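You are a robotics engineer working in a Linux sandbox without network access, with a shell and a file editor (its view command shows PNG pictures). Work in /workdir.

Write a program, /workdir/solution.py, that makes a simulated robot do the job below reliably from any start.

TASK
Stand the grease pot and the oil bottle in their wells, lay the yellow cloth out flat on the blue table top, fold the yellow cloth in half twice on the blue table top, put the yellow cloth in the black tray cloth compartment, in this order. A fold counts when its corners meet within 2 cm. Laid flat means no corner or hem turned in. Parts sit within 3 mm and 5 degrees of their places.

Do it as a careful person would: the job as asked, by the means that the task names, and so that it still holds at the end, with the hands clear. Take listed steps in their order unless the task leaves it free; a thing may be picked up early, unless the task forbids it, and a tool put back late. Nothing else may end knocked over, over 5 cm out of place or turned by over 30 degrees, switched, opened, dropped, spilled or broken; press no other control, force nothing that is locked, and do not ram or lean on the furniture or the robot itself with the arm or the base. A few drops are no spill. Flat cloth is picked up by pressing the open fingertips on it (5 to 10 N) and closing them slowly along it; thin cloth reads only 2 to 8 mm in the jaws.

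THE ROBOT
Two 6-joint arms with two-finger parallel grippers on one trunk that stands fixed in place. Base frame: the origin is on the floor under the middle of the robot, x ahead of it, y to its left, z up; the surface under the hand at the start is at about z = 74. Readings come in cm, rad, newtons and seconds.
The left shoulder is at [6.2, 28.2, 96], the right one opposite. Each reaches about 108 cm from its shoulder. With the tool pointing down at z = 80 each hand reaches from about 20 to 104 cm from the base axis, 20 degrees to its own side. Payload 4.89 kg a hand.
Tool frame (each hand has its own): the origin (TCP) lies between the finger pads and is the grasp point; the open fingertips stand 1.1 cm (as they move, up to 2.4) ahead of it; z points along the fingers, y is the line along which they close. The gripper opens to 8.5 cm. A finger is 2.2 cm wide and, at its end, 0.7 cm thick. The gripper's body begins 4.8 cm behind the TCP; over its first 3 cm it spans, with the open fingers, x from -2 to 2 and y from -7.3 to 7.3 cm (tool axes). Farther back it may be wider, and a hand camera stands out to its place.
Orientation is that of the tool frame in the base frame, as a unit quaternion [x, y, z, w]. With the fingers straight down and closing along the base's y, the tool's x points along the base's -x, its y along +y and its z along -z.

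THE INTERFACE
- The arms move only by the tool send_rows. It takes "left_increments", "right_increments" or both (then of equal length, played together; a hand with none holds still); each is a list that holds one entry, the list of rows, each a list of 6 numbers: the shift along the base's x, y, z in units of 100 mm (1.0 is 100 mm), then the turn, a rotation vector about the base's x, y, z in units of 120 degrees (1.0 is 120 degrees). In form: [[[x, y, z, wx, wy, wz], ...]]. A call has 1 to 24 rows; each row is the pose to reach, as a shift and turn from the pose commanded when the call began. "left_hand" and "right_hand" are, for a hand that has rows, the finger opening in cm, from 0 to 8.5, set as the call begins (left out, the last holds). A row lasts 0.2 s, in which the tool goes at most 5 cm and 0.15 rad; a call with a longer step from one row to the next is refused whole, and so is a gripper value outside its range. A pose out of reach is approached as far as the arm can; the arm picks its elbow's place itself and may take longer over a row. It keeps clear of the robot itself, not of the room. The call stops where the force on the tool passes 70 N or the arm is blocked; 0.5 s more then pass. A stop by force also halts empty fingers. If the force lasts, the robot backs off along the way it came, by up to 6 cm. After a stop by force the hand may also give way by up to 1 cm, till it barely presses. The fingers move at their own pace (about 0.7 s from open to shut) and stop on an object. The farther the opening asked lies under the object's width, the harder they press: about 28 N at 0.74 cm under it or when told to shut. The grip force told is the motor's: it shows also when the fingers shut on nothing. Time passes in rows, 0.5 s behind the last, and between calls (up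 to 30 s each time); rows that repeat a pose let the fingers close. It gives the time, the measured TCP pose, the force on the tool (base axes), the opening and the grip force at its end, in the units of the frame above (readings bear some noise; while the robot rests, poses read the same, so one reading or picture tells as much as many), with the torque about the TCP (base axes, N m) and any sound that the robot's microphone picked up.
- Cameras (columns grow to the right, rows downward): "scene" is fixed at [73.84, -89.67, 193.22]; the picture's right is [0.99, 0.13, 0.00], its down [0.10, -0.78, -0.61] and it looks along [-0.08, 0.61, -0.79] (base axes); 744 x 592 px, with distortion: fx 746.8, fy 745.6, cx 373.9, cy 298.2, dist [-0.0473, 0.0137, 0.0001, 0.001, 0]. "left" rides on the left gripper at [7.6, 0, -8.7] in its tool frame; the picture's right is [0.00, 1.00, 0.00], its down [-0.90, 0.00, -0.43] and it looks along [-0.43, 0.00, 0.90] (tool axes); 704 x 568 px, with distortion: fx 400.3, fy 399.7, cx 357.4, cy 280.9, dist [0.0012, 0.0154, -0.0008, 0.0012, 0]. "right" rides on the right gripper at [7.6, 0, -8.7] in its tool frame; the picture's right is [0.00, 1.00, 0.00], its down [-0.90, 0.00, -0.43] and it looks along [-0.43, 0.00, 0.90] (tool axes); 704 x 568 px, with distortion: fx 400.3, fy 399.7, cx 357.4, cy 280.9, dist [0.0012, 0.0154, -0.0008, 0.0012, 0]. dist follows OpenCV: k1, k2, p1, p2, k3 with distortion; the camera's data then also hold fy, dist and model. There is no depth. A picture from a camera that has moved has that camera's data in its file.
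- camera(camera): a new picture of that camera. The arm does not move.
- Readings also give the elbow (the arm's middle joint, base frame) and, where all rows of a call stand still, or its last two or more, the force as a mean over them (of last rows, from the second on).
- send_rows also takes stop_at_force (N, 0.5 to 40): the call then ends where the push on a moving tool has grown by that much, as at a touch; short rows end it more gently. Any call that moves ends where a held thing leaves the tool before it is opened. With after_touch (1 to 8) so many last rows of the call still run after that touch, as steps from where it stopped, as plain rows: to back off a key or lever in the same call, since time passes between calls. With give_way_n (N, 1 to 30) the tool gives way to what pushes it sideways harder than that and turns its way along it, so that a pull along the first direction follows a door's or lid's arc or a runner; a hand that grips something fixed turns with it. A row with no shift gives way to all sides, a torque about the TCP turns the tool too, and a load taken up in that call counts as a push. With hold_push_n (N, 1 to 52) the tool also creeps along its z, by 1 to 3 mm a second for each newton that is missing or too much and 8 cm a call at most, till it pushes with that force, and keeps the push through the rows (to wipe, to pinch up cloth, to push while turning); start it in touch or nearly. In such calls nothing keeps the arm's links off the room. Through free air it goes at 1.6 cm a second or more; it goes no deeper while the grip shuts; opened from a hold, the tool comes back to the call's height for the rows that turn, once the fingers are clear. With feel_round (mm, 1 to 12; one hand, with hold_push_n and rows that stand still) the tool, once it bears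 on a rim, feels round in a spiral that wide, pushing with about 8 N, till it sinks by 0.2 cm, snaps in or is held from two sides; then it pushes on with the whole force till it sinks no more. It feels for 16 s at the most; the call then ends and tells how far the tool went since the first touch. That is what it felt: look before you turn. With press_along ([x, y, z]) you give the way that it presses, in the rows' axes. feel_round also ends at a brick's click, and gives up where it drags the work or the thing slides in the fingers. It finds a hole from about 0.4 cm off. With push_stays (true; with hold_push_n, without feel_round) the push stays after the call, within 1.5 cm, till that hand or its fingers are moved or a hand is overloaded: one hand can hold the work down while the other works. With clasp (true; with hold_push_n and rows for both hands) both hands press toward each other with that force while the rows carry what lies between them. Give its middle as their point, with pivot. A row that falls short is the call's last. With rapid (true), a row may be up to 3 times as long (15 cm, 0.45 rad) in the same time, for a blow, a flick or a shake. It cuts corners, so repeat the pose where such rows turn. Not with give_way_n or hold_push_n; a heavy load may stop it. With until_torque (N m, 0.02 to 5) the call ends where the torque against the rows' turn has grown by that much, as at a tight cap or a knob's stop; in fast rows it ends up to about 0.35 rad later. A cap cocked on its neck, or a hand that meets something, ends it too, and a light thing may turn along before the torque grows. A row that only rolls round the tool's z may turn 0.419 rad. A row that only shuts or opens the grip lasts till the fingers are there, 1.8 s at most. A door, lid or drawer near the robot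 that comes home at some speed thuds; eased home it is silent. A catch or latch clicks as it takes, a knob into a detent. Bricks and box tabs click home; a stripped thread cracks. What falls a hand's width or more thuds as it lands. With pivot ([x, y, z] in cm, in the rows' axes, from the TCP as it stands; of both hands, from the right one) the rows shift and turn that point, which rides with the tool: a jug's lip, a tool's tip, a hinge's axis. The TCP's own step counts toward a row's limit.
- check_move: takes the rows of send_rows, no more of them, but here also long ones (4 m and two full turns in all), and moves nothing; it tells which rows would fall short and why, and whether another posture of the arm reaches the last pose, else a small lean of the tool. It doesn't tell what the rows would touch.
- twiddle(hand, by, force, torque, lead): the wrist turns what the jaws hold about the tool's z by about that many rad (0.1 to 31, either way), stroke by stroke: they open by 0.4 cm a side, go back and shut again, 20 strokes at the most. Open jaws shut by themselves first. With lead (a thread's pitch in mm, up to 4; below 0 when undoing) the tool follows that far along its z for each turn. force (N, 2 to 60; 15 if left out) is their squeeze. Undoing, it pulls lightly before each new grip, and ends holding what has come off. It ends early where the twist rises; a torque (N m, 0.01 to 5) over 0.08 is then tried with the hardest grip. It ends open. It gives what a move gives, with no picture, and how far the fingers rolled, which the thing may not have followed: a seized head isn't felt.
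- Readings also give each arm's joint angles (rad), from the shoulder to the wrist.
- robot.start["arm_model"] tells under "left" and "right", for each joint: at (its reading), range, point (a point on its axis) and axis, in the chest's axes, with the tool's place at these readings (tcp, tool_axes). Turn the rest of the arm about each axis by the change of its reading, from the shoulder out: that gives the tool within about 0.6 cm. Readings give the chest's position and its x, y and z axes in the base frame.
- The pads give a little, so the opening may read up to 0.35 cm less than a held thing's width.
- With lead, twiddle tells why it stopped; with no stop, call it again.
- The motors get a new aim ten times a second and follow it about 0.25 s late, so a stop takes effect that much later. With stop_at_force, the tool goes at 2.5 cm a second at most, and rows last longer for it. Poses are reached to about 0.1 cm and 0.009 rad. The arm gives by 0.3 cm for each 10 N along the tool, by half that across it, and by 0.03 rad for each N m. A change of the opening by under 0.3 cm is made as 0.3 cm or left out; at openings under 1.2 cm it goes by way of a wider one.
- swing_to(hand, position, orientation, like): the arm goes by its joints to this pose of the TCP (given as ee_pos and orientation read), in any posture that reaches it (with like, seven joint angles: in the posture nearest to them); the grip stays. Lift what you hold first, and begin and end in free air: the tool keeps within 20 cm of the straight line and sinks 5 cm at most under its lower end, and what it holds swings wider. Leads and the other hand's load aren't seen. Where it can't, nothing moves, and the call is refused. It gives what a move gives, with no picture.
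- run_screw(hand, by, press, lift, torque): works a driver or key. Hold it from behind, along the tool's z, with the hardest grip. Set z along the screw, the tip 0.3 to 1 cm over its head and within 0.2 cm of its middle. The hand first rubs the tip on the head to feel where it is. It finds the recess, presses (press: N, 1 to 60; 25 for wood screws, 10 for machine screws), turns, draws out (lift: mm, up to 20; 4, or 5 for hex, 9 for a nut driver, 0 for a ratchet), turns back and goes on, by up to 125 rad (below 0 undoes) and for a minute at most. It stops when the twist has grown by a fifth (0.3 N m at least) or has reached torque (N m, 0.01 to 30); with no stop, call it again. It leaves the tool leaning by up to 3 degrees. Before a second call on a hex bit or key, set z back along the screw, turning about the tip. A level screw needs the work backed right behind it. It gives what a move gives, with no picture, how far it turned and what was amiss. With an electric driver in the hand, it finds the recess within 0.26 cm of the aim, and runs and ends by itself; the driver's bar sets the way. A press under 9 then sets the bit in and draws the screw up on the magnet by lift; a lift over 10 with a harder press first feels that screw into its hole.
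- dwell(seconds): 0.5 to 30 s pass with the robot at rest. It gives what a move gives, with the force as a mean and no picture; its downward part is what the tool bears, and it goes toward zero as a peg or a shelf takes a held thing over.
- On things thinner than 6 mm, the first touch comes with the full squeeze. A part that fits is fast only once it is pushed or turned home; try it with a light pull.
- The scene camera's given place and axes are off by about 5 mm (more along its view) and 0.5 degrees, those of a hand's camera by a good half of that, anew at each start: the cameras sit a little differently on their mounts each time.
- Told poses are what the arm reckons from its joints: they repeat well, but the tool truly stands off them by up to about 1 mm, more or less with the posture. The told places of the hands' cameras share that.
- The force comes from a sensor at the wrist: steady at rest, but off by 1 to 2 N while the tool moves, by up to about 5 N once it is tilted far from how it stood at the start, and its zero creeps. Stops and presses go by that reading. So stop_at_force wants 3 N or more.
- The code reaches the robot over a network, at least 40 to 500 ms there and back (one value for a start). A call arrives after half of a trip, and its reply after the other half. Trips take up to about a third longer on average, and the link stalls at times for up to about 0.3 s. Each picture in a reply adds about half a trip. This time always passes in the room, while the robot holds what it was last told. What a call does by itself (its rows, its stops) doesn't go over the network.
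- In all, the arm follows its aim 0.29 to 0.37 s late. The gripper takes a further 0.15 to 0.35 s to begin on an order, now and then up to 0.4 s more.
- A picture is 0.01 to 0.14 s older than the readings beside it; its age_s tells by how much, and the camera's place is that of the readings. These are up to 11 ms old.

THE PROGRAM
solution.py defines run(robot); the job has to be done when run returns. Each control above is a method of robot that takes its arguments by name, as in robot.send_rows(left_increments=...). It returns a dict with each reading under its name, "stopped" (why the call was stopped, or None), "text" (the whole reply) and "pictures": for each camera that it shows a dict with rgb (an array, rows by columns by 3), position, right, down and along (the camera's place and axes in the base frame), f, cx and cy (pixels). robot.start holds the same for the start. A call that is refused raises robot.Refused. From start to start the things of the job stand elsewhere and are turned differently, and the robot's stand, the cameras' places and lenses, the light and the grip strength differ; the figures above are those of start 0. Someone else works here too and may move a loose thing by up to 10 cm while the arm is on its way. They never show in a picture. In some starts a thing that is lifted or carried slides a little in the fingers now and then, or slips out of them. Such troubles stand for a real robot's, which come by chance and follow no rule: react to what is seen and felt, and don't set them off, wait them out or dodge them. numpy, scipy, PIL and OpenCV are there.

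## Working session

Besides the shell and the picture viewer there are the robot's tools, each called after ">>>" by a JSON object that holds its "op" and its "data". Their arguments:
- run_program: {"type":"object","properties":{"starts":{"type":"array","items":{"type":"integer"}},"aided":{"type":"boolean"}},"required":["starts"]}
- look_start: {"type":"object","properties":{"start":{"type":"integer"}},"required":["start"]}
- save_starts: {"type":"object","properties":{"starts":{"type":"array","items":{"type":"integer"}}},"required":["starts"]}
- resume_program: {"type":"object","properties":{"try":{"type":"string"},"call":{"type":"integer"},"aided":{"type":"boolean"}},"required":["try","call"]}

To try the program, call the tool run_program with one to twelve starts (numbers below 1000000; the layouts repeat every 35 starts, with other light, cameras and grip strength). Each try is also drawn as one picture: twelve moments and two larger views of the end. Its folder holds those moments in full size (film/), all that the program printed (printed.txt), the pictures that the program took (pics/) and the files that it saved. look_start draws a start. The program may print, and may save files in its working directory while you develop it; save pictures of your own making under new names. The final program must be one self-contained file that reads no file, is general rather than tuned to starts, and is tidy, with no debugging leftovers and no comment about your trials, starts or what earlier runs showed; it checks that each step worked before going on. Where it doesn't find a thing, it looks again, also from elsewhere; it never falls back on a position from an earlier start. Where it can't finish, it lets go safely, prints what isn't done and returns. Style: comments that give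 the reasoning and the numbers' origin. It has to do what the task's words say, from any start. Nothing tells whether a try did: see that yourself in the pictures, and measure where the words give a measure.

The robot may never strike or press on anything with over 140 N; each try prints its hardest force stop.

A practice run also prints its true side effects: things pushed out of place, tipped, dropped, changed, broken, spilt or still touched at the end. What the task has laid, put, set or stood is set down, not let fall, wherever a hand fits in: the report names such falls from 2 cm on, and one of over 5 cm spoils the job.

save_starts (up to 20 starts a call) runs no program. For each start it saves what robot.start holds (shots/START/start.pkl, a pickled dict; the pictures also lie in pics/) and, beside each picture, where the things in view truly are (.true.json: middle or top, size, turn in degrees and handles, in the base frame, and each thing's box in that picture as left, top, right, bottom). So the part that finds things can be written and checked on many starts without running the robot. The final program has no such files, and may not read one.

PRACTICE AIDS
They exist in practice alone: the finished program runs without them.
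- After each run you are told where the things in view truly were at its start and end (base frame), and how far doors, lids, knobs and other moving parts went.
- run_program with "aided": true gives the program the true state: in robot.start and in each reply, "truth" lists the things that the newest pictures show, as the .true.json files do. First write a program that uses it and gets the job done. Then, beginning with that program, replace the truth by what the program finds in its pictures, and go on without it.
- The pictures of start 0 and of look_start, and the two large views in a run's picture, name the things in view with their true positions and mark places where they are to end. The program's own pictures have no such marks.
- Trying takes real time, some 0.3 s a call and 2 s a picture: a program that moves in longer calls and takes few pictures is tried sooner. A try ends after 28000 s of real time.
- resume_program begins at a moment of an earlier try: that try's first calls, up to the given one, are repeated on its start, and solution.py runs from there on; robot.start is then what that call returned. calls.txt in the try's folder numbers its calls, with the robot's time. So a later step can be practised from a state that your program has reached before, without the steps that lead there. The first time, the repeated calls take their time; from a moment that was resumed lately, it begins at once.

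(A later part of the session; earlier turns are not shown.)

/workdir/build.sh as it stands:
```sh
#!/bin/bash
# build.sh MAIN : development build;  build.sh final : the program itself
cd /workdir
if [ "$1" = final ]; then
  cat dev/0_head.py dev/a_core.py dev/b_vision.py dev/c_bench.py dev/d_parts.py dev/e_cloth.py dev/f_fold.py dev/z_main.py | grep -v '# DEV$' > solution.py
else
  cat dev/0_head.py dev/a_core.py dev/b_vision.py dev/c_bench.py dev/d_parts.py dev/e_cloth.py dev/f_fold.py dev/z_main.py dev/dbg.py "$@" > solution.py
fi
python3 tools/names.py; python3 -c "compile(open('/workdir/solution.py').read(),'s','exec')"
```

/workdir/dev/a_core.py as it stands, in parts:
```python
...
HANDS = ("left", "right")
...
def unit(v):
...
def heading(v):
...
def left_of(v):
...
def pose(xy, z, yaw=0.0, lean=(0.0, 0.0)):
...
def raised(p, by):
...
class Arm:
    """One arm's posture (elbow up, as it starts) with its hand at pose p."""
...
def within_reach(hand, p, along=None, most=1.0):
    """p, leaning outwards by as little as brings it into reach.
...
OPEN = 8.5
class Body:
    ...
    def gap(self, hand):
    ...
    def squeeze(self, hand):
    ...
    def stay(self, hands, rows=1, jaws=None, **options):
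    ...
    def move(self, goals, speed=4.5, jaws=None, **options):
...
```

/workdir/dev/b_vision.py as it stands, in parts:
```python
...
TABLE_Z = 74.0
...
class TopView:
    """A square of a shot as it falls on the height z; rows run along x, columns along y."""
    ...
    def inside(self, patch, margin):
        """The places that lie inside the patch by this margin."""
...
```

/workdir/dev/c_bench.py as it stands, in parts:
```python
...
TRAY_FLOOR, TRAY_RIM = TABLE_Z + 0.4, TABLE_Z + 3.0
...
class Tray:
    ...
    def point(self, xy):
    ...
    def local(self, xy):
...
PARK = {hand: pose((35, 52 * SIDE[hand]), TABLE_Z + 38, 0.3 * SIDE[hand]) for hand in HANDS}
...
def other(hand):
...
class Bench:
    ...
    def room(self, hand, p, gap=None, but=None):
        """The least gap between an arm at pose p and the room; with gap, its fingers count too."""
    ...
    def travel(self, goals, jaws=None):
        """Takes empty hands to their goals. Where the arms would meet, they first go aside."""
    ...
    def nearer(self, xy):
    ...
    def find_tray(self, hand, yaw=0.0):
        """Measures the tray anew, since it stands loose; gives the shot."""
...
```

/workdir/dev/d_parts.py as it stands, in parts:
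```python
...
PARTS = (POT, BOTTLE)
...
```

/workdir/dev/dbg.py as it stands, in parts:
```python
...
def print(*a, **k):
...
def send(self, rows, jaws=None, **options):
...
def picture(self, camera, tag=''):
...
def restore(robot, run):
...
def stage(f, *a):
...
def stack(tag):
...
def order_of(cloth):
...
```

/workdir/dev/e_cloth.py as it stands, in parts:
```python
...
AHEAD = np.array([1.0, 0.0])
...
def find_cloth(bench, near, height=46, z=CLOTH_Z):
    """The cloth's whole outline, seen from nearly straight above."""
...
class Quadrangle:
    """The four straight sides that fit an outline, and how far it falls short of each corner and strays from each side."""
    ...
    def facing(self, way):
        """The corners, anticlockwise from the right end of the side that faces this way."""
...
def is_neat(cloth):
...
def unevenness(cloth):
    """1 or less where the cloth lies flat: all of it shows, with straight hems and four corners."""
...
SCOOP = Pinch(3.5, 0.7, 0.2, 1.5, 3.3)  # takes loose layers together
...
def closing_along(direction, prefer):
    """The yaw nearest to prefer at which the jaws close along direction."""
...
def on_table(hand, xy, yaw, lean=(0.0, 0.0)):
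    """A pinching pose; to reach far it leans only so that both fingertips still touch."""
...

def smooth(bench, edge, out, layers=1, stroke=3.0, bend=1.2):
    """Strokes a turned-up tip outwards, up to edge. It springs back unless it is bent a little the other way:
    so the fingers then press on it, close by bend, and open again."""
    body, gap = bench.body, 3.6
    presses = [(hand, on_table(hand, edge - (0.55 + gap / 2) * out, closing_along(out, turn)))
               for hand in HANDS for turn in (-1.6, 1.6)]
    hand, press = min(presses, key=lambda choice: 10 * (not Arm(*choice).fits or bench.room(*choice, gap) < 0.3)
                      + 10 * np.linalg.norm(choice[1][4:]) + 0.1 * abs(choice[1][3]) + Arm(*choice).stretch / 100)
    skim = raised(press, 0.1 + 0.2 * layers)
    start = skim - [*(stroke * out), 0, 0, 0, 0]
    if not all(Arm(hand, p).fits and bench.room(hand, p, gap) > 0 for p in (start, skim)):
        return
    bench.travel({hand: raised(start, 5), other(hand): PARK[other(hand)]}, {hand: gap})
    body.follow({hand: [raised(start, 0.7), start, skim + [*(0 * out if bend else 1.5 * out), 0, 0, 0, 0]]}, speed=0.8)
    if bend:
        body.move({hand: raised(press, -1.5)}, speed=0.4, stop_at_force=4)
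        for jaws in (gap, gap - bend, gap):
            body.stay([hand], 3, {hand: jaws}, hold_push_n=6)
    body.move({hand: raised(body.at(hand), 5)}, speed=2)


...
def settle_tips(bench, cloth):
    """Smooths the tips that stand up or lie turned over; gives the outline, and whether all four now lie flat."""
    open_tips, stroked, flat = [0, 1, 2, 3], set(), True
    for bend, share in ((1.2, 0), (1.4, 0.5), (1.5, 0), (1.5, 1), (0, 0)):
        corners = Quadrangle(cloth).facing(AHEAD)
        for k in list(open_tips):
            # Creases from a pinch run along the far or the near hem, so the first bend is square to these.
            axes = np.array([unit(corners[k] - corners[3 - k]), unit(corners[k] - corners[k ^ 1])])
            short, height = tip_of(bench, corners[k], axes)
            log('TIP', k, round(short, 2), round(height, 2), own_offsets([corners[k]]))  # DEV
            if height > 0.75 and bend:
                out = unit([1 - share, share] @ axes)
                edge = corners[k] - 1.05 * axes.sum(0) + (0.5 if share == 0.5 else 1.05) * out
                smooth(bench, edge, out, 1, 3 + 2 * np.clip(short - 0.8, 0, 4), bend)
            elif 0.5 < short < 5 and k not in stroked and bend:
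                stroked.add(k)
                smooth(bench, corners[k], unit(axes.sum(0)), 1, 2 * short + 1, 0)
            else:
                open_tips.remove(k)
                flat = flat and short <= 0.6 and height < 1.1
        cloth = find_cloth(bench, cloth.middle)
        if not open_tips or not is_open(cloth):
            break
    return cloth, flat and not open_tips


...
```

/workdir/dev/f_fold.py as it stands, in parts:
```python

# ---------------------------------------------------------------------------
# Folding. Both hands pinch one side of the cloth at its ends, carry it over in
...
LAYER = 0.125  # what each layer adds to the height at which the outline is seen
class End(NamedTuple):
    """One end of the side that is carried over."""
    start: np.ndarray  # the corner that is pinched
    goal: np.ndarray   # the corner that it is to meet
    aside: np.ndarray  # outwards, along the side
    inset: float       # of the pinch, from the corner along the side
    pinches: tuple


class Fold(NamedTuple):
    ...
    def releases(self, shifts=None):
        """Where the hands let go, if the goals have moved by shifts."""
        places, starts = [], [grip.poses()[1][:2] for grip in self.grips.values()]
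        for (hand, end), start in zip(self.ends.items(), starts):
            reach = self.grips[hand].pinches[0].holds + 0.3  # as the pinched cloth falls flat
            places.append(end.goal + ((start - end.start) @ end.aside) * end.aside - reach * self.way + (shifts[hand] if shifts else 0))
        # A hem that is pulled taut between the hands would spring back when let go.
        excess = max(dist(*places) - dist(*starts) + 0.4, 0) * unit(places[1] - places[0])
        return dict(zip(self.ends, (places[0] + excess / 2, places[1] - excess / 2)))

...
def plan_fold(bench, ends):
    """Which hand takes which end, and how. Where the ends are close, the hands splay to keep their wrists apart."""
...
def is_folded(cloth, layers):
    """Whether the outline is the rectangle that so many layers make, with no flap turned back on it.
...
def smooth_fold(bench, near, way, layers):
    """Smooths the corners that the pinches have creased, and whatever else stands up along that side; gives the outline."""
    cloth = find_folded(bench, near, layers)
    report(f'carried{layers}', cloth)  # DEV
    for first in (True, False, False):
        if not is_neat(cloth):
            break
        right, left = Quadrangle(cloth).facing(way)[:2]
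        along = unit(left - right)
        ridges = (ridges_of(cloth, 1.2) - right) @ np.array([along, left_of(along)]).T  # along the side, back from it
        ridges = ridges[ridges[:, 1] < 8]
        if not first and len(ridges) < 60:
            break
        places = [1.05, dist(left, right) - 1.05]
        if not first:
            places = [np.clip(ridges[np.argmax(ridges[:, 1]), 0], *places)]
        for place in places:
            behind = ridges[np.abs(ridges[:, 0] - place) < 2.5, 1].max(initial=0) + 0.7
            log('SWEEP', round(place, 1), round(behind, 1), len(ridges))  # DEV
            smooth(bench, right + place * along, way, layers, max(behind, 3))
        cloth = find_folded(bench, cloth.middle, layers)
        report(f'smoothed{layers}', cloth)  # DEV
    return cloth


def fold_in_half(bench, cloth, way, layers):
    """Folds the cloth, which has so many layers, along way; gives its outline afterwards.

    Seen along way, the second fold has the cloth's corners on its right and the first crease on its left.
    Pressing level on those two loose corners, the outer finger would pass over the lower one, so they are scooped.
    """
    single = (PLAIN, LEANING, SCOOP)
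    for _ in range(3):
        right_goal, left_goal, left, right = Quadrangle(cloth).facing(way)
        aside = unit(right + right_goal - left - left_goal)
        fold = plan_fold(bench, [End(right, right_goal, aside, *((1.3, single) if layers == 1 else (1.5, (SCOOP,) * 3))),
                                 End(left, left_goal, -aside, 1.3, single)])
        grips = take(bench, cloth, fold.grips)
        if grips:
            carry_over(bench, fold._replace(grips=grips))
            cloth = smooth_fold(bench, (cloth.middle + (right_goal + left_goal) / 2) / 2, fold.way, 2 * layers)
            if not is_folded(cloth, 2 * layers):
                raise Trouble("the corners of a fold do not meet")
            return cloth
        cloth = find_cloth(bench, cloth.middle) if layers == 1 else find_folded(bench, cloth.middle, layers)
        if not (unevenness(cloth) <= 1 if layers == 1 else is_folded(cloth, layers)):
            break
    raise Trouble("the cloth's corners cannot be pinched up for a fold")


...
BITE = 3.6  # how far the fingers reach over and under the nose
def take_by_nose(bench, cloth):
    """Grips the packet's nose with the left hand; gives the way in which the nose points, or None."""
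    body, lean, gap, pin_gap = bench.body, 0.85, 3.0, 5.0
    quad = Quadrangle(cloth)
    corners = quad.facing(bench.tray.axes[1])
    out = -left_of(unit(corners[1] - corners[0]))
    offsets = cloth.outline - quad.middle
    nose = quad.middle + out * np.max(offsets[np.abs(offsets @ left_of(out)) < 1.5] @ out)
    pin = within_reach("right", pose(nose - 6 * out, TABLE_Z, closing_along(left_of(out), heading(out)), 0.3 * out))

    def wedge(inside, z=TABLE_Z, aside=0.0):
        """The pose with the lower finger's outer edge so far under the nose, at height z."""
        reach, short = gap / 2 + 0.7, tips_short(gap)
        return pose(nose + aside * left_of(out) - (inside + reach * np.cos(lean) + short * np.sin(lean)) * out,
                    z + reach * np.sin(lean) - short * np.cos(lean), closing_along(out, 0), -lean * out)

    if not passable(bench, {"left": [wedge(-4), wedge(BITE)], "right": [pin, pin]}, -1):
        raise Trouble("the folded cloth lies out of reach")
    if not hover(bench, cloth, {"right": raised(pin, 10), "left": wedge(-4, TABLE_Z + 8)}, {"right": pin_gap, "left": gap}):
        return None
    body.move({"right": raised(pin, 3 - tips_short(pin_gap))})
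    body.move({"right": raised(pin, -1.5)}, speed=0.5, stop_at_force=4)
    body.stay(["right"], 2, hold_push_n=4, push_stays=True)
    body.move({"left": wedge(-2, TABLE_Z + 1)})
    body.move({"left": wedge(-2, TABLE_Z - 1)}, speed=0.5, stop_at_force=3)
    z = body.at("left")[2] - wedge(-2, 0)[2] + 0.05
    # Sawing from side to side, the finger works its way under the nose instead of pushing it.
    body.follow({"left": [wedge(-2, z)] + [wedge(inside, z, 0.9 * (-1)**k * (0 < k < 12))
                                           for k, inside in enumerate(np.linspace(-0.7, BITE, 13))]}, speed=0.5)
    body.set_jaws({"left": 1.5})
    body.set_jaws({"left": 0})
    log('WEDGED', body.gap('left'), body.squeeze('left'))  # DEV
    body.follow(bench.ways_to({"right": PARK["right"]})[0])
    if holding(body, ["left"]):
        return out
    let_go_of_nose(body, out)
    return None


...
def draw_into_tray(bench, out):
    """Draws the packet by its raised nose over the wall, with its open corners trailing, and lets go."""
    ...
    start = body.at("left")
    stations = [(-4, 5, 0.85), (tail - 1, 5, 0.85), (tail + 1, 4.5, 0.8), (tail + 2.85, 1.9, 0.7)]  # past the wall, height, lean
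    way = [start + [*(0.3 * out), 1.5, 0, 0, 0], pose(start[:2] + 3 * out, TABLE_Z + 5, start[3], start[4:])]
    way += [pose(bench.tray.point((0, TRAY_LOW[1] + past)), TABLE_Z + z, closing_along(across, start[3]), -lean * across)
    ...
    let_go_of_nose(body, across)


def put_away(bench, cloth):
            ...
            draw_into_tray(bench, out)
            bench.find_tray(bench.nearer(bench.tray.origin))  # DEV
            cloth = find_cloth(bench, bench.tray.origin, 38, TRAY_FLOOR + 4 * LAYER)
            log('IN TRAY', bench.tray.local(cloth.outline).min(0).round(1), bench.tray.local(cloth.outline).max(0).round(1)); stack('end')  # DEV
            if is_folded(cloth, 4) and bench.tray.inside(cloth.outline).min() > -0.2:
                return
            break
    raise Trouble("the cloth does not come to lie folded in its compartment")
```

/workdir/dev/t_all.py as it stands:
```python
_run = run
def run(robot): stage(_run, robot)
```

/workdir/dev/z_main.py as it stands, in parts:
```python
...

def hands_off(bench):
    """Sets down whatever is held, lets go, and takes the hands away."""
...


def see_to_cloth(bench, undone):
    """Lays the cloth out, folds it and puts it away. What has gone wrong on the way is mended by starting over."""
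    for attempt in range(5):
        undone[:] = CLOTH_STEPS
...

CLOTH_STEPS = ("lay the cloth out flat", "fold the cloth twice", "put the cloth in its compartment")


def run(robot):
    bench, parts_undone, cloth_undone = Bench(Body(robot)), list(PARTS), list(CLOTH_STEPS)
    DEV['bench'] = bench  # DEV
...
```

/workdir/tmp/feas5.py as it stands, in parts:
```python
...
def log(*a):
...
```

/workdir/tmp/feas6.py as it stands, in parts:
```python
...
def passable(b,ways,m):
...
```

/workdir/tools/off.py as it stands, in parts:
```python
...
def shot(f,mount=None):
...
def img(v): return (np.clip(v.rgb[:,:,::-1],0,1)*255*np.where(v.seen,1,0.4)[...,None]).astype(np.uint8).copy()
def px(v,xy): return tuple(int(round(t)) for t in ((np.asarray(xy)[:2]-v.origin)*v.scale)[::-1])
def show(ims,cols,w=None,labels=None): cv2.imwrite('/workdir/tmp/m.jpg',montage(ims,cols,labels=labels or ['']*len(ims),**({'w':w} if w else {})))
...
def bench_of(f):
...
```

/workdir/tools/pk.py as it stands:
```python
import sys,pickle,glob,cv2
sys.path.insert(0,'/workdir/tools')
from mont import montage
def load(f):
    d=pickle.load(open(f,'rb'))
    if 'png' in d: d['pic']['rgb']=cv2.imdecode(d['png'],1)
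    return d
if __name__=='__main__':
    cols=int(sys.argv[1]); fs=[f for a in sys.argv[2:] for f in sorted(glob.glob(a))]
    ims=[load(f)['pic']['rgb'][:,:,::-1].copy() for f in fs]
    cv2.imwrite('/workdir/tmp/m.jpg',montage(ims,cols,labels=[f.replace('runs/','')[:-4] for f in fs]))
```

```bash
cd /workdir; cat > tools/ed.py <<'EOF'
D='/workdir/dev/'
def sub(p, pairs):
    p=D+p; s=open(p).read()
    for a,b in pairs:
        assert s.count(a)==1,(p,a,s.count(a))
        s=s.replace(a,b)
    open(p,'w').write(s)
def cut(p,start,end,new):
    p=D+p; s=open(p).read(); a=s.index(start); b=len(s) if end is None else s.index(end,a)
    open(p,'w').write(s[:a]+new+s[b:])
EOF
python3 - <<'EOF'
exec(open('/workdir/tools/ed.py').read())
sub('f_fold.py',[
('body, lean, gap, pin_gap = bench.body, 0.85, 3.0, 5.0','body, gap, pin_gap = bench.body, 3.0, 5.0'),
('''    pin = within_reach("right", pose(nose - 6 * out, TABLE_Z, closing_along(left_of(out), heading(out)), 0.3 * out))

''','\n'),
('''    if not passable(bench, {"left": [wedge(-4), wedge(BITE)], "right": [pin, pin]}, -1):
        raise Trouble''','''    for lean in (0.85, 0.8, 0.75, 0.7):  # as flat as leaves the wrist clear of the bottle
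        pin = within_reach("right", pose(nose - 6 * out, TABLE_Z, closing_along(left_of(out), heading(out)), (1.15 - lean) * out))
        if passable(bench, {"left": [wedge(-2), wedge(BITE)], "right": [pin, pin]}, 0.4):
            break
    else:
        raise Trouble'''),
('''    stations = [(-4, 5, 0.85), (tail - 1, 5, 0.85), (tail + 1, 4.5, 0.8), (tail + 2.85, 1.9, 0.7)]  # past the wall, height, lean
''','''    flat = np.linalg.norm(start[4:])
    stations = [(-4, 5, flat), (tail - 1, 5, flat), (tail + 1, 4.5, flat - 0.05), (tail + 2.85, 1.9, 0.7)]  # past the wall, height, lean
'''),
("log('WEDGED', body.gap('left'), body.squeeze('left'))","log('WEDGED', lean, body.gap('left'), body.squeeze('left'))")])
EOF
python3 tmp/feas5.py | grep -v FOLD | grep -B1 '!!!'; cat > dev/r13.py <<'EOF'
def main(robot):
    bench = restore(robot, '041_start807')
    cloth = find_cloth(bench, (bench.low + bench.high) / 2 + [-5, -3])
    cloth, flat = settle_tips(bench, cloth); log('FLAT', flat, unevenness(cloth)); order_of(cloth)
    for layers, way in ((1, -AHEAD), (2, -left_of(AHEAD))):
        cloth = fold_in_half(bench, cloth, way, layers)
    put_away(bench, cloth); hands_off(bench)
def run(robot): stage(main, robot)
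EOF
./build.sh dev/r13.py; ls runs/041_start807/*.pkl | wc -l
```

```text
undefined []
unused ['START', '_picture']
17
```

>>> {"op": "resume_program", "data": {"try": "041_start807", "call": 98, "aided": true}}

```text
start 807: the program ran to its end; ended at 413 s after 129 calls; force stops 0; side effects: none; picture: runs/053_start807/film.png
truly, at the start (base frame, cm): grease pot middle [66.8, 8.3, 76.7], turned 87.0 degrees; oil bottle middle [67.5, 16.1, 78.2], turned 106.0 degrees; yellow cloth middle [50.1, -7.8, 75.9], its own corners [[59.5, -8.3, 74.1], [49.8, -6.9, 74.1], [48.3, 2.7, 75.3], [47.6, -21.0, 74.1]], 27% lying open; blue table top top [54.8, -1.3, 74.0], turned 90.0 degrees; black tray cloth compartment top [42.0, 22.2, 74.4], turned 90.0 degrees; thumb nut middle [64.0, -48.5, 76.3], turned -90.0 degrees; copper choke middle [56.5, -48.5, 75.8], turned -90.0 degrees; black tray middle [38.8, 22.2, 75.5], turned -90.0 degrees; thumb nut middle [64.0, -54.5, 76.3], turned -90.0 degrees; copper choke middle [49.5, -48.5, 75.8], turned -90.0 degrees; motor brush middle [56.5, -54.7, 75.7], turned -90.0 degrees
truly, at the end (base frame, cm): grease pot middle [66.8, 8.3, 76.7], turned 87.0 degrees; oil bottle middle [67.5, 16.1, 78.2], turned 106.0 degrees; yellow cloth middle [41.7, 22.9, 74.9], its own corners [[34.3, 15.5, 75.1], [35.6, 14.8, 75.8], [34.7, 14.7, 76.3], [34.2, 15.5, 74.5]], 25% lying open; blue table top top [54.8, -1.3, 74.0], turned 90.0 degrees; black tray cloth compartment top [42.1, 22.4, 74.4], turned 90.0 degrees; red tape gun middle [40.2, 54.4, 76.9], turned 10.0 degrees; copper choke middle [49.5, -48.5, 75.8], turned -90.0 degrees; brush clip middle [49.5, -54.7, 75.5], turned -90.0 degrees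; motor bearing middle [49.5, -61.0, 75.3], turned -90.0 degrees; copper choke middle [56.5, -48.5, 75.8], turned -90.0 degrees; motor bearing middle [49.5, -67.0, 75.3], turned -90.0 degrees; motor brush middle [56.5, -54.7, 75.7], turned -90.0 degrees
```

```bash
cd /workdir; grep -v "^   #\|TEXT" runs/053_start807/log.txt | cut -c1-220
```

```text
TIP 0 0.24 0.49 0:0.3/0.6
TIP 1 0.24 0.74 1:0.4/0.8
TIP 2 0.33 0.09 2:0.6/0.0
TIP 3 0.32 0.0 3:0.0/0.0
QUAD 985 [31.  31.8 31.4 31.3] [0.1 0.1 0.  0.5] [0.2 0.1 0.3 0.1] ridges 0 3:0.1/0.0 0:0.3/0.6 1:0.3/0.8 2:0.6/0.0
FLAT True 0.46262732894506214
FOLD plan ['left', 'right'] 0.2 [[-1.59, 0.0, 0.0], [1.55, 0.0, 0.0]] [[0.2, -0.0], [0.2, -0.0]]
PINCH [('l', 'P', (0.35, 5.0), 0.16, 35.8), ('r', 'P', (0.26, 35.5), 0.26, 36.0)]
SHIFT left [-0.6   0.02] True
SHIFT right [-0.62  0.09] True
HELD [(0.16, [0.3, 0.0, 0.6]), (0.26, [0.2, -1.1, 0.5])]
RIDGE carried2 34 0
FOLD1 carried2 T-B [0.9 0.  0.6] [1.1 0.  1.6] z [0.1 0. ]
SWEEP 1.1 0.7 34
SWEEP 30.9 2.0 34
RIDGE smoothed2 0 0
FOLD1 smoothed2 T-B [0.8 0.  0.4] [ 0.1 -0.1  0.7] z [0. 0.]
FOLDED? 2 [-0.4  0.5  0.4  0.6] [0.1 0.1 0.2 0.6] [0.1 0.1 0.4 0.1] ridges 0 0
FOLD plan ['right', 'left'] 0.6 [[-0.01, -0.0, -0.2], [-3.15, -0.4, 0.01]] [[0.0, 0.6], [-0.08, 0.19]]
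PINCH [('r', 'S', (0.32, 36.1), 0.32, 35.9), ('l', 'P', (0.16, 35.5), 0.16, 36.0)]
SHIFT right [-0.92  0.3 ] True
SHIFT left [-1.04  0.26] True
HELD [(0.32, [-0.2, 1.0, 1.3]), (0.13, [-0.8, 0.5, 0.4])]
RIDGE carried4 191 17
STACK carried4 3d 2.4 xy 1.7 [(0, [-0.4, -0.6, 0.8]), (1, [0.8, 0.4, 1.8]), (2, [0.1, 0.6, 2.1]), (3, [-0.7, -0.3, 0.0])]
SWEEP 1.1 3.4 191
SWEEP 14.2 0.7 191
RIDGE smoothed4 0 0
STACK smoothed4 3d 2.2 xy 2.1 [(0, [-0.4, 0.7, 0.4]), (1, [0.8, -0.6, 0.6]), (2, [0.0, -1.1, 0.7]), (3, [-0.5, 0.9, 0.0])]
FOLDED? 4 [-0.4  0.2  0.6  0.6] [0.5 0.  0.2 0.3] [0.2 0.5 0.1 0.3] ridges 0 0
INWELL grease pot None [27.54 23.89] [66.8, 8.3, 76.7]
INWELL oil bottle None [27.48 18.11] [67.5, 16.1, 78.2]
FOLDED? 4 [-0.4  0.2  0.6  0.7] [0.5 0.  0.2 0.3] [0.3 0.5 0.1 0.2] ridges 0 0
WEDGED 0.85 0.58 5.2
STACK down 3d 2.1 xy 1.6 [(0, [-0.4, 0.4, 1.0]), (1, [0.9, -0.4, 1.7]), (2, [0.0, -0.5, 2.2]), (3, [-0.5, 0.4, 0.4])]
IN TRAY [-8.3 -8.2] [8.5 8.8]
STACK end 3d 2.0 xy 1.6 [(0, [-0.4, 0.4, 1.0]), (1, [0.9, -0.3, 1.7]), (2, [0.0, -0.4, 2.2]), (3, [-0.5, 0.4, 0.4])]
FOLDED? 4 [0.4 0.6 0.6 0.7] [0.3 0.5 0.  0.3] [0.1 0.2 0.3 0.1] ridges 3 0
```

```bash
cd /workdir; grep -h "SHIFT" runs/05[012]*/log.txt | tr '\n' ' '; ls runs/053_start807/*.pkl | xargs -n1 basename | tr '\n' ' '; python3 - <<'EOF'
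exec(open('/workdir/tools/off.py').read())
fs=sorted(glob.glob('runs/053_start807/p*.pkl')); ims=[]
sel=[f for f in fs if 'find_folded' in f][2:4]+[f for f in fs if 'find_cloth-put' in f]
for f in sel:
    s=shot(f); t=s.truth['yellow cloth']; v=TopView(s,t['centre'][:2],24,74.5,20); im=img(v)
    for k,q in enumerate(t['own_corners']): cv2.circle(im,px(v,q),3,(0,0,255),1)
    ims.append(im)
s=shot([f for f in fs if 'down' in f][0]); ims.append(s.rgb[:,:,::-1].copy())
show(ims,4,w=400)
EOF
```

```text
SHIFT left [-0.55 -0.24] True SHIFT right [-0.51  0.1 ] True SHIFT right [-0.7   0.23] True SHIFT left [-0.99  0.26] True SHIFT left [-0.76  0.18] True SHIFT right [-0.48  0.14] True SHIFT right [-0.92 -0.41] True SHIFT left [-0.48  1.06] True SHIFT left [-0.19 -0.83] True SHIFT right [-0.73  0.5 ] True SHIFT left [-1.4   0.43] True SHIFT right [-1.2   0.12] True SHIFT right [-0.65  0.12] True SHIFT left [-1.21 -0.01] True SHIFT left [-0.94  0.01] True SHIFT right [-1.    0.55] True SHIFT right [-0.19 -0.62] True SHIFT left [-0.5   0.62] True p002_right_find_cloth-main.pkl p004_right_find_cloth-main.pkl p006_right_tip_of-settle_tips.pkl p008_right_tip_of-settle_tips.pkl p010_left_tip_of-settle_tips.pkl p012_left_tip_of-settle_tips.pkl p014_left_tip_of-settle_tips.pkl p016_left_tip_of-settle_tips.pkl p018_right_tip_of-settle_tips.pkl p020_right_tip_of-settle_tips.pkl p022_right_find_cloth-settle_tips.pkl p024_left_lies_as_seen-<genexpr>-hover.pkl p025_right_lies_as_seen-<genexpr>-hover.pkl p034_left_shift_of-carry_over-fold_in_half.pkl p035_right_shift_of-carry_over-fold_in_half.pkl p040_right_find_cloth-find_folded.pkl p056_right_find_cloth-find_folded.pkl p061_right_lies_as_seen-<genexpr>-hover.pkl p062_left_lies_as_seen-<genexpr>-hover.pkl p072_right_shift_of-carry_over-fold_in_half.pkl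 p073_left_shift_of-carry_over-fold_in_half.pkl p079_right_find_cloth-find_folded.pkl p097_right_find_cloth-find_folded.pkl p099_left_find_tray-in_well.pkl p101_left_find_tray-in_well.pkl p103_right_find_cloth-find_folded.pkl p105_right_lies_as_seen-<genexpr>-hover.pkl p106_left_lies_as_seen-<genexpr>-hover.pkl p120_left_down.pkl p124_left_find_tray-put_away.pkl p126_left_find_cloth-put_away.pkl 
```

View /workdir/tmp/m.jpg

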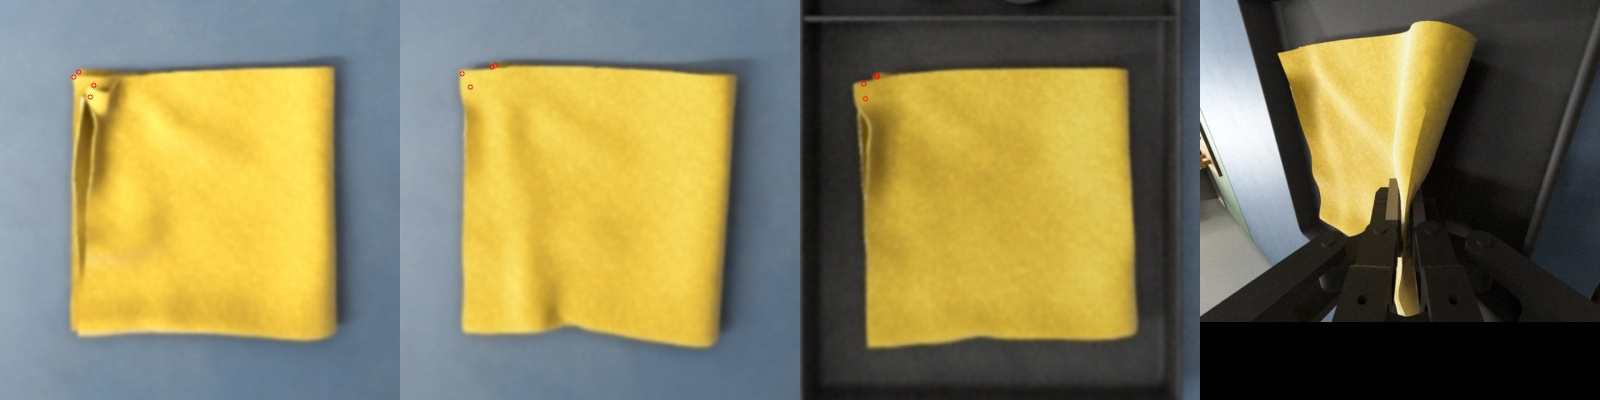

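```bash
cd /workdir; python3 - <<'EOF'
exec(open('/workdir/tools/ed.py').read())
cut('e_cloth.py','def smooth(','# -------','''def smooth(bench, edge, out, stroke=3.5, bend=1.2):
    """Irons a turned-up tip outwards, up to edge: the jaws open on the cloth while the inner finger stays put and pins it.

    The tip springs back unless it is bent a little the other way, so the fingers then close by bend and open again.
    """
    body, narrow, span = bench.body, 1.4, 3.6
    wide = min(narrow + stroke, OPEN)

    def at(hand, yaw, gap, back=0.0):
        """The pose with the outer finger so far back from the edge."""
        return on_table(hand, edge - (0.55 + back + gap / 2) * out, yaw)

    def press(p):
        body.move({hand: raised(p, -1.5)}, speed=0.5, stop_at_force=4)

    choices = [(hand, closing_along(out, turn)) for hand in HANDS for turn in (-1.6, 1.6)]
    choices = [(hand, yaw) for hand, yaw in choices if all(
        Arm(hand, at(hand, yaw, gap)).fits and bench.room(hand, at(hand, yaw, gap), gap) > 0 for gap in (span, wide))]
    if not choices:
        return
    hand, yaw = min(choices, key=lambda choice: 10 * np.linalg.norm(at(*choice, span)[4:]) + 0.1 * abs(choice[1])
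                    + Arm(choice[0], at(*choice, span)).stretch / 100)
    start = at(hand, yaw, narrow, wide - narrow)
    bench.travel({hand: raised(start, 3), other(hand): PARK[other(hand)]}, {hand: narrow})
    press(start)
    gaps = np.linspace(narrow, wide, int(wide - narrow) + 3)
    for gap in gaps[1:]:
        body.move({hand: body.at(hand) + [*((gaps[1] - narrow) / 2 * out), 0, 0, 0, 0]}, jaws={hand: gap}, hold_push_n=4)
    body.picture(hand, 'ironed'); stack('ironed')  # DEV
    if bend:
        body.move({hand: raised(body.at(hand), 0.5)})
        body.move({hand: raised(at(hand, yaw, span), body.at(hand)[2] - at(hand, yaw, span)[2])}, jaws={hand: span})
        press(at(hand, yaw, span))
        for gap in (span, span - bend, span):
            body.stay([hand], 3, {hand: gap}, hold_push_n=6)
    body.move({hand: raised(body.at(hand), 5)}, speed=2)


''')
sub('e_cloth.py',[("smooth(bench, edge, out, 1, 3 + 2 * np.clip(short - 0.8, 0, 4), bend)","smooth(bench, edge, out, 3.5 + 2 * max(short - 0.8, 0), bend)"),
("smooth(bench, corners[k], unit(axes.sum(0)), 1, 2 * short + 1, 0)","smooth(bench, corners[k] + axes.sum(0), unit(axes.sum(0)), 2 * short + 3, 0)")])
sub('f_fold.py',[("way, layers, max(behind, 3))","way, max(behind, 3.5))")])
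EOF
cat > dev/r13.py <<'EOF'
def main(robot):
    bench = restore(robot, '053_start807'); DEV['order'] = [0, 1, 2, 3]; bench.posts = {}
    cloth = smooth_fold(bench, np.array([52, -18.]), -left_of(AHEAD), 4); is_folded(cloth, 4)
    out = take_by_nose(bench, cloth); draw_into_tray(bench, out)
    cloth = find_cloth(bench, bench.tray.origin, 38, TRAY_FLOOR + 4 * LAYER); stack('end')
    right, left = Quadrangle(cloth).facing(-bench.tray.axes[1])[:2]
    smooth(bench, right + 1.05 * unit(left - right), -bench.tray.axes[1])
    cloth = find_cloth(bench, bench.tray.origin, 38, TRAY_FLOOR + 4 * LAYER); stack('end'); is_folded(cloth, 4)
def run(robot): stage(main, robot)
EOF
./build.sh dev/r13.py; wc -l runs/053_start807/calls.txt; grep -n "#7[4-9] " runs/053_start807/log.txt | cut -c1-100; sed -n '172,180p' runs/053_start807/calls.txt | cut -c1-100
```

```text
undefined []
unused ['START', '_picture']
227 runs/053_start807/calls.txt
96:   #74 [  231] t=298.3 n=7   r [44.66, -22.77, 75.95, -0.0, 0.0, 0.6] F[-0.2, 1.0, 1.3] g0.32/35.
98:   #75 [  235] t=299.9 n=1 {'left': 2.5, 'right': 2.5}  l [56.56, -23.74, 75.99, -3.15, -0.1, 0.2
99:   #76 [  239] t=302.0 n=7   l [56.57, -27.28, 82.03, -3.15, -0.03, 0.13] F[0.0, 0.3, -0.4] g2.53
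100:   #77 [  241] t=305.6 n=14 {'right': 8.5}  r [46.63, -23.06, 93.13, -0.01, 0.01, 0.31] F[-0.5, 
101:   #78 [  243] t=309.1 n=14 {'right': 8.5}  r [48.61, -19.54, 100.82, -0.0, -0.0, -0.0] F[-0.3, 
102:   #79 PIC right find_cloth-find_folded ([[43.6, -26.4, 74.9], [44.8, -25.4, 75.9], [44.1, -25.2
172 296.1 s camera
173 298.3 s send_rows
174 299.9 s send_rows
175 302.0 s send_rows
176 305.6 s send_rows
177 309.1 s send_rows
178 309.3 s camera
179 313.0 s send_rows
180 316.6 s send_rows
```

>>> {"op": "resume_program", "data": {"try": "053_start807", "call": 175, "aided": true}}

```text
start 807: the program ran to its end; ended at 451 s after 78 calls; force stops 0; side effects: none; picture: runs/054_start807/film.png
truly, at the start (base frame, cm): grease pot middle [66.8, 8.3, 76.7], turned 87.0 degrees; oil bottle middle [67.5, 16.1, 78.2], turned 106.0 degrees; yellow cloth middle [50.1, -7.8, 75.9], its own corners [[59.5, -8.3, 74.1], [49.8, -6.9, 74.1], [48.3, 2.7, 75.3], [47.6, -21.0, 74.1]], 27% lying open; blue table top top [54.8, -1.3, 74.0], turned 90.0 degrees; black tray cloth compartment top [42.0, 22.2, 74.4], turned 90.0 degrees; thumb nut middle [64.0, -48.5, 76.3], turned -90.0 degrees; copper choke middle [56.5, -48.5, 75.8], turned -90.0 degrees; black tray middle [38.8, 22.2, 75.5], turned -90.0 degrees; thumb nut middle [64.0, -54.5, 76.3], turned -90.0 degrees; copper choke middle [49.5, -48.5, 75.8], turned -90.0 degrees; motor brush middle [56.5, -54.7, 75.7], turned -90.0 degrees
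truly, at the end (base frame, cm): grease pot middle [66.8, 8.3, 76.7], turned 87.0 degrees; oil bottle middle [67.5, 16.1, 78.2], turned 106.0 degrees; yellow cloth middle [41.7, 22.7, 74.9], its own corners [[34.0, 15.6, 75.1], [35.2, 14.6, 75.0], [34.6, 14.4, 75.2], [33.9, 15.5, 74.5]], 25% lying open; blue table top top [54.8, -1.3, 74.0], turned 90.0 degrees; black tray cloth compartment top [42.1, 22.4, 74.4], turned 90.0 degrees; black tray middle [38.8, 22.3, 75.5], turned -90.0 degrees; brush clip middle [49.5, -54.7, 75.5], turned -90.0 degrees; copper choke middle [49.5, -48.5, 75.8], turned -90.0 degrees; red tape gun middle [40.2, 54.4, 76.9], turned 10.0 degrees; motor bearing middle [49.5, -61.0, 75.3], turned -90.0 degrees; motor bearing middle [49.5, -67.0, 75.3], turned -90.0 degrees; copper choke middle [56.5, -48.5, 75.8], turned -90.0 degrees; motor brush middle [56.5, -54.7, 75.7], turned -90.0 degrees
```

```bash
cd /workdir; grep -v "^   #\|TEXT" runs/054_start807/log.txt | cut -c1-220; sed -n '/SWEEP/,/ironed/p' runs/054_start807/log.txt | grep "^   #" | head -12 | cut -c1-190
```

```text
RIDGE carried4 204 26
STACK carried4 3d 2.4 xy 1.7 [(0, [-0.4, -0.6, 0.8]), (1, [0.8, 0.4, 1.8]), (2, [0.1, 0.6, 2.1]), (3, [-0.7, -0.3, 0.0])]
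SWEEP 1.1 3.5 204
STACK ironed 3d 1.9 xy 1.9 [(0, [-0.5, 0.2, 0.2]), (1, [1.0, -0.4, 0.1]), (2, [0.0, -0.3, 0.2]), (3, [-0.6, 0.6, 0.0])]
SWEEP 14.2 0.7 204
STACK ironed 3d 1.8 xy 1.7 [(0, [-0.5, 0.3, 0.5]), (1, [0.8, -0.2, 0.7]), (2, [0.1, -0.8, 0.8]), (3, [-0.6, 0.6, 0.0])]
RIDGE smoothed4 0 0
STACK smoothed4 3d 2.3 xy 2.1 [(0, [-0.5, 0.6, 0.5]), (1, [0.8, -0.1, 0.9]), (2, [0.2, -1.1, 1.1]), (3, [-0.6, 0.8, 0.0])]
FOLDED? 4 [-0.2  0.6  0.7  0.9] [0.9 0.2 0.4 0.2] [0.2 0.2 0.1 0.5] ridges 0 0
WEDGED 0.85 0.35 35.6
STACK down 3d 2.2 xy 1.4 [(0, [-0.4, 0.3, 1.1]), (1, [0.8, -0.1, 1.8]), (2, [0.3, -0.6, 2.3]), (3, [-0.6, 0.2, 0.4])]
STACK end 3d 2.1 xy 1.4 [(0, [-0.4, 0.3, 1.1]), (1, [0.7, -0.2, 1.7]), (2, [0.2, -0.4, 2.2]), (3, [-0.6, 0.2, 0.4])]
STACK ironed 3d 1.8 xy 1.7 [(0, [-0.5, 0.7, 0.9]), (1, [0.8, -0.3, 0.5]), (2, [0.2, -0.9, 0.5]), (3, [-0.6, 0.6, 0.4])]
STACK end 3d 1.7 xy 1.6 [(0, [-0.4, 0.6, 1.0]), (1, [0.8, -0.4, 0.9]), (2, [0.2, -0.6, 1.1]), (3, [-0.5, 0.5, 0.4])]
FOLDED? 4 [0.4 0.6 0.8 1.1] [0.2 0.6 0.1 0.4] [0.1 0.2 0.1 0.1] ridges 0 0
   #4 [  245] t=314.4 n=15 {'left': 1.4}  l [40.27, 11.12, 97.45, -1.61, 0.0, -0.0] F[-0.3, 0.0, 0.7] g1.44/0.1 | r [41.42, -36.9, 107.07, -0.16, -0.0, -0.0] F[-0.4, 0.2, 0.8] g8.51/0.0 
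   #5 [  247] t=318.0 n=14 {'left': 1.4}  l [44.58, -21.57, 77.13, -3.15, 0.0, -0.0] F[-0.1, -0.4, 0.5] g1.44/0.1 | r [35.01, -52.0, 112.0, -0.3, -0.01, 0.0] F[0.2, -0.6, 0.6] g8.51/0.0 
   #6 [  250] t=320.2 n=10  {'stop_at_force': 4} l [44.54, -21.54, 74.49, -3.14, 0.0, -0.0] F[-0.3, 0.5, 2.5] g1.44/0.5 stopped in row 8 (left hand): the force on the tool changed by as much
   #7 [  253] t=321.8 n=1 {'left': np.float64(2.1041169536473205)} {'hold_push_n': 4} l [44.53, -21.88, 74.44, -3.14, 0.0, -0.0] F[0.5, 1.4, 2.8] g2.11/0.1 
   #8 [  257] t=323.3 n=1 {'left': np.float64(2.808233907294641)} {'hold_push_n': 4} l [44.52, -22.18, 74.41, -3.14, 0.01, -0.0] F[0.9, 1.6, 3.3] g2.85/0.1 
   #9 [  260] t=324.9 n=1 {'left': np.float64(3.512350860941962)} {'hold_push_n': 4} l [44.48, -22.6, 74.34, -3.14, 0.01, 0.0] F[-0.3, 1.2, 3.1] g3.52/0.1 
   #10 [  263] t=326.4 n=1 {'left': np.float64(4.216467814589283)} {'hold_push_n': 4} l [44.52, -22.95, 74.31, -3.14, -0.0, -0.0] F[-0.2, 0.6, 1.7] g4.19/0.1 
   #11 [  267] t=328.0 n=1 {'left': np.float64(4.920584768236603)} {'hold_push_n': 4} l [44.49, -23.29, 74.22, -3.14, -0.0, -0.0] F[0.0, 0.7, 1.1] g4.93/0.2 
   #12 PIC left ironed ([[43.5, -26.6, 74.3], [45.0, -27.3, 74.2], [44.0, -27.2, 74.3], [43.4, -26.3, 74.1]], 0.26, 76.2)
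   #20 [  295] t=340.5 n=7 {'left': 1.4}  l [57.58, -21.72, 76.95, -3.14, 0.0, 0.0] F[-0.4, -0.2, 0.5] g1.44/0.1 | r [35.02, -52.0, 111.99, -0.3, 0.0, 0.0] F[-0.3, -0.5, 0.7] g8.51/0.0 
   #21 [  298] t=342.4 n=9  {'stop_at_force': 4} l [57.63, -21.79, 75.01, -3.14, 0.0, 0.0] F[-0.4, -0.3, 0.3] g1.44/0.0 stopped in row 6 (left hand): the force on the tool changed by as much
   #22 [  302] t=344.0 n=1 {'left': np.float64(2.1)} {'hold_push_n': 4} l [57.57, -22.11, 74.91, -3.14, 0.0, 0.0] F[0.2, 0.2, 0.3] g2.11/0.0 
```

```bash
cd /workdir; python3 - <<'EOF'
exec(open('/workdir/tools/ed.py').read())
cut('e_cloth.py','def smooth(','# -------','''def smooth(bench, edge, out, stroke=3.5, bend=1.2):
    """Irons a turned-up tip outwards, up to edge, by opening the jaws on the cloth.

    The tip springs back unless it is bent a little the other way, so the fingers then close by bend and open again.
    """
    body, narrow, span = bench.body, 1.4, 3.6
    wide = min(narrow + stroke, OPEN)

    def at(hand, yaw, gap, back=0.0):
        """The pose with the outer finger so far back from the edge."""
        return on_table(hand, edge - (0.55 + back + gap / 2) * out, yaw)

    def work(p, gaps, push):
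        """The hand shifts by half of each change in the jaws: the inner finger stays put and pins the cloth."""
        body.move({hand: raised(p, -1.5)}, speed=0.5, stop_at_force=4)
        body.stay([hand], 2, hold_push_n=push)
        for before, gap in zip(gaps, gaps[1:]):
            body.send({hand: [[*map(float, (gap - before) / 2 * out / 10), 0, 0, 0, 0]] * 3}, {hand: gap}, hold_push_n=push)

    choices = [(hand, closing_along(out, turn)) for hand in HANDS for turn in (-1.6, 1.6)]
    choices = [(hand, yaw) for hand, yaw in choices if all(
        Arm(hand, at(hand, yaw, gap)).fits and bench.room(hand, raised(at(hand, yaw, gap), 0.5), gap) > 0 for gap in (span, wide))]
    log('SMOOTH', len(choices))  # DEV
    if not choices:
        return
    hand, yaw = min(choices, key=lambda choice: 10 * np.linalg.norm(at(*choice, span)[4:]) + 0.1 * abs(choice[1])
                    + Arm(choice[0], at(*choice, span)).stretch / 100)
    start, press = at(hand, yaw, narrow, wide - narrow), at(hand, yaw, span)
    bench.travel({hand: raised(start, 3), other(hand): PARK[other(hand)]}, {hand: narrow})
    work(start, np.linspace(narrow, wide, int(wide - narrow) + 2), 4)
    if bend:
        body.move({hand: raised(body.at(hand), 0.5)})
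        body.move({hand: raised(press, body.at(hand)[2] - press[2])}, jaws={hand: span})
        work(press, (span, span - bend, span), 6)
    body.move({hand: raised(body.at(hand), 5)}, speed=2)


''')
sub('f_fold.py',[
('''    inset: float       # of the pinch, from the corner along the side
''','''    inset: float       # of the pinch, from the corner along the side
    spare: float       # how much further than the pinched length the corner reaches, once it is smoothed
'''),
('''            reach = self.grips[hand].pinches[0].holds + 0.3  # as the pinched cloth falls flat
''','''            reach = self.grips[hand].pinches[0].holds + end.spare
'''),
('''        fold = plan_fold(bench, [End(right, right_goal, aside, *((1.3, single) if layers == 1 else (1.5, (SCOOP,) * 3))),
                                 End(left, left_goal, -aside, 1.3, single)])
''','''        ends = [End(right, right_goal, aside, 1.3, 0.0, single), End(left, left_goal, -aside, 1.3, 0.0, single)]
        if layers == 2:
            ends = [ends[0]._replace(inset=1.5, spare=0.3, pinches=(SCOOP,) * 3), ends[1]._replace(spare=0.3)]
        fold = plan_fold(bench, ends)
'''),
('''            bench.find_tray(bench.nearer(bench.tray.origin))  # DEV
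            cloth = find_cloth(bench, bench.tray.origin, 38, TRAY_FLOOR + 4 * LAYER)
            log('IN TRAY', bench.tray.local(cloth.outline).min(0).round(1), bench.tray.local(cloth.outline).max(0).round(1)); stack('end')  # DEV
            if is_folded(cloth, 4) and bench.tray.inside(cloth.outline).min() > -0.2:
                return
            break
''','''            cloth = find_cloth(bench, bench.tray.origin, 38, TRAY_FLOOR + 4 * LAYER)
            stack('drawn')  # DEV
            if is_neat(cloth):  # on the way the loose corners have risen again
                right, left = Quadrangle(cloth).facing(-bench.tray.axes[1])[:2]
                smooth(bench, right + 1.05 * unit(left - right), -bench.tray.axes[1])
            bench.find_tray(bench.nearer(bench.tray.origin))
            cloth = find_cloth(bench, bench.tray.origin, 38, TRAY_FLOOR + 4 * LAYER)
            log('IN TRAY', bench.tray.local(cloth.outline).min(0).round(1), bench.tray.local(cloth.outline).max(0).round(1)); stack('end')  # DEV
            if is_folded(cloth, 4) and bench.tray.inside(cloth.outline).min() > -0.2:
                return
            break
''')])
sub('z_main.py',[("for attempt in range(5):","for attempt in range(ATTEMPTS):"),('CLOTH_STEPS = ("lay the cloth out flat", "fold the cloth twice", "put the cloth in its compartment")\n\n\n',''),
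('def hands_off','CLOTH_STEPS = ("lay the cloth out flat", "fold the cloth twice", "put the cloth in its compartment")\nATTEMPTS = 5\n\n\ndef hands_off')])
EOF
echo "ATTEMPTS = 2" >> dev/t_all.py; ./build.sh dev/t_all.py; python3 tmp/feas5.py | grep -v FOLD | grep -B1 '!!!'; python3 - <<'EOF'
exec(open('/workdir/tools/off.py').read())
def log(*a): print(*a)
f=sorted(glob.glob('runs/054_start807/p*.pkl'))[-1]; b=bench_of(f)
class B:
    def __getattr__(s,n): return lambda *a,**k: (pose((40,10),80) if n=='at' else None)
b.body=B(); b.travel=lambda *a: None
for p in PARTS: b.posts[p.name]=(b.tray.point(p.well),p.width/2,TRAY_FLOOR+p.height)
for d in (7.5,8.3,9,9.5): smooth(b,b.tray.point((-7.3,-d)),np.array([0,-1.]))
EOF
df -h /workdir | tail -1
```

```text
undefined []
unused ['START', '_picture', 'restore']
SMOOTH 2
SMOOTH 2
SMOOTH 2
SMOOTH 0
/dev/vda        252G  9.7G   72G  12% /
```

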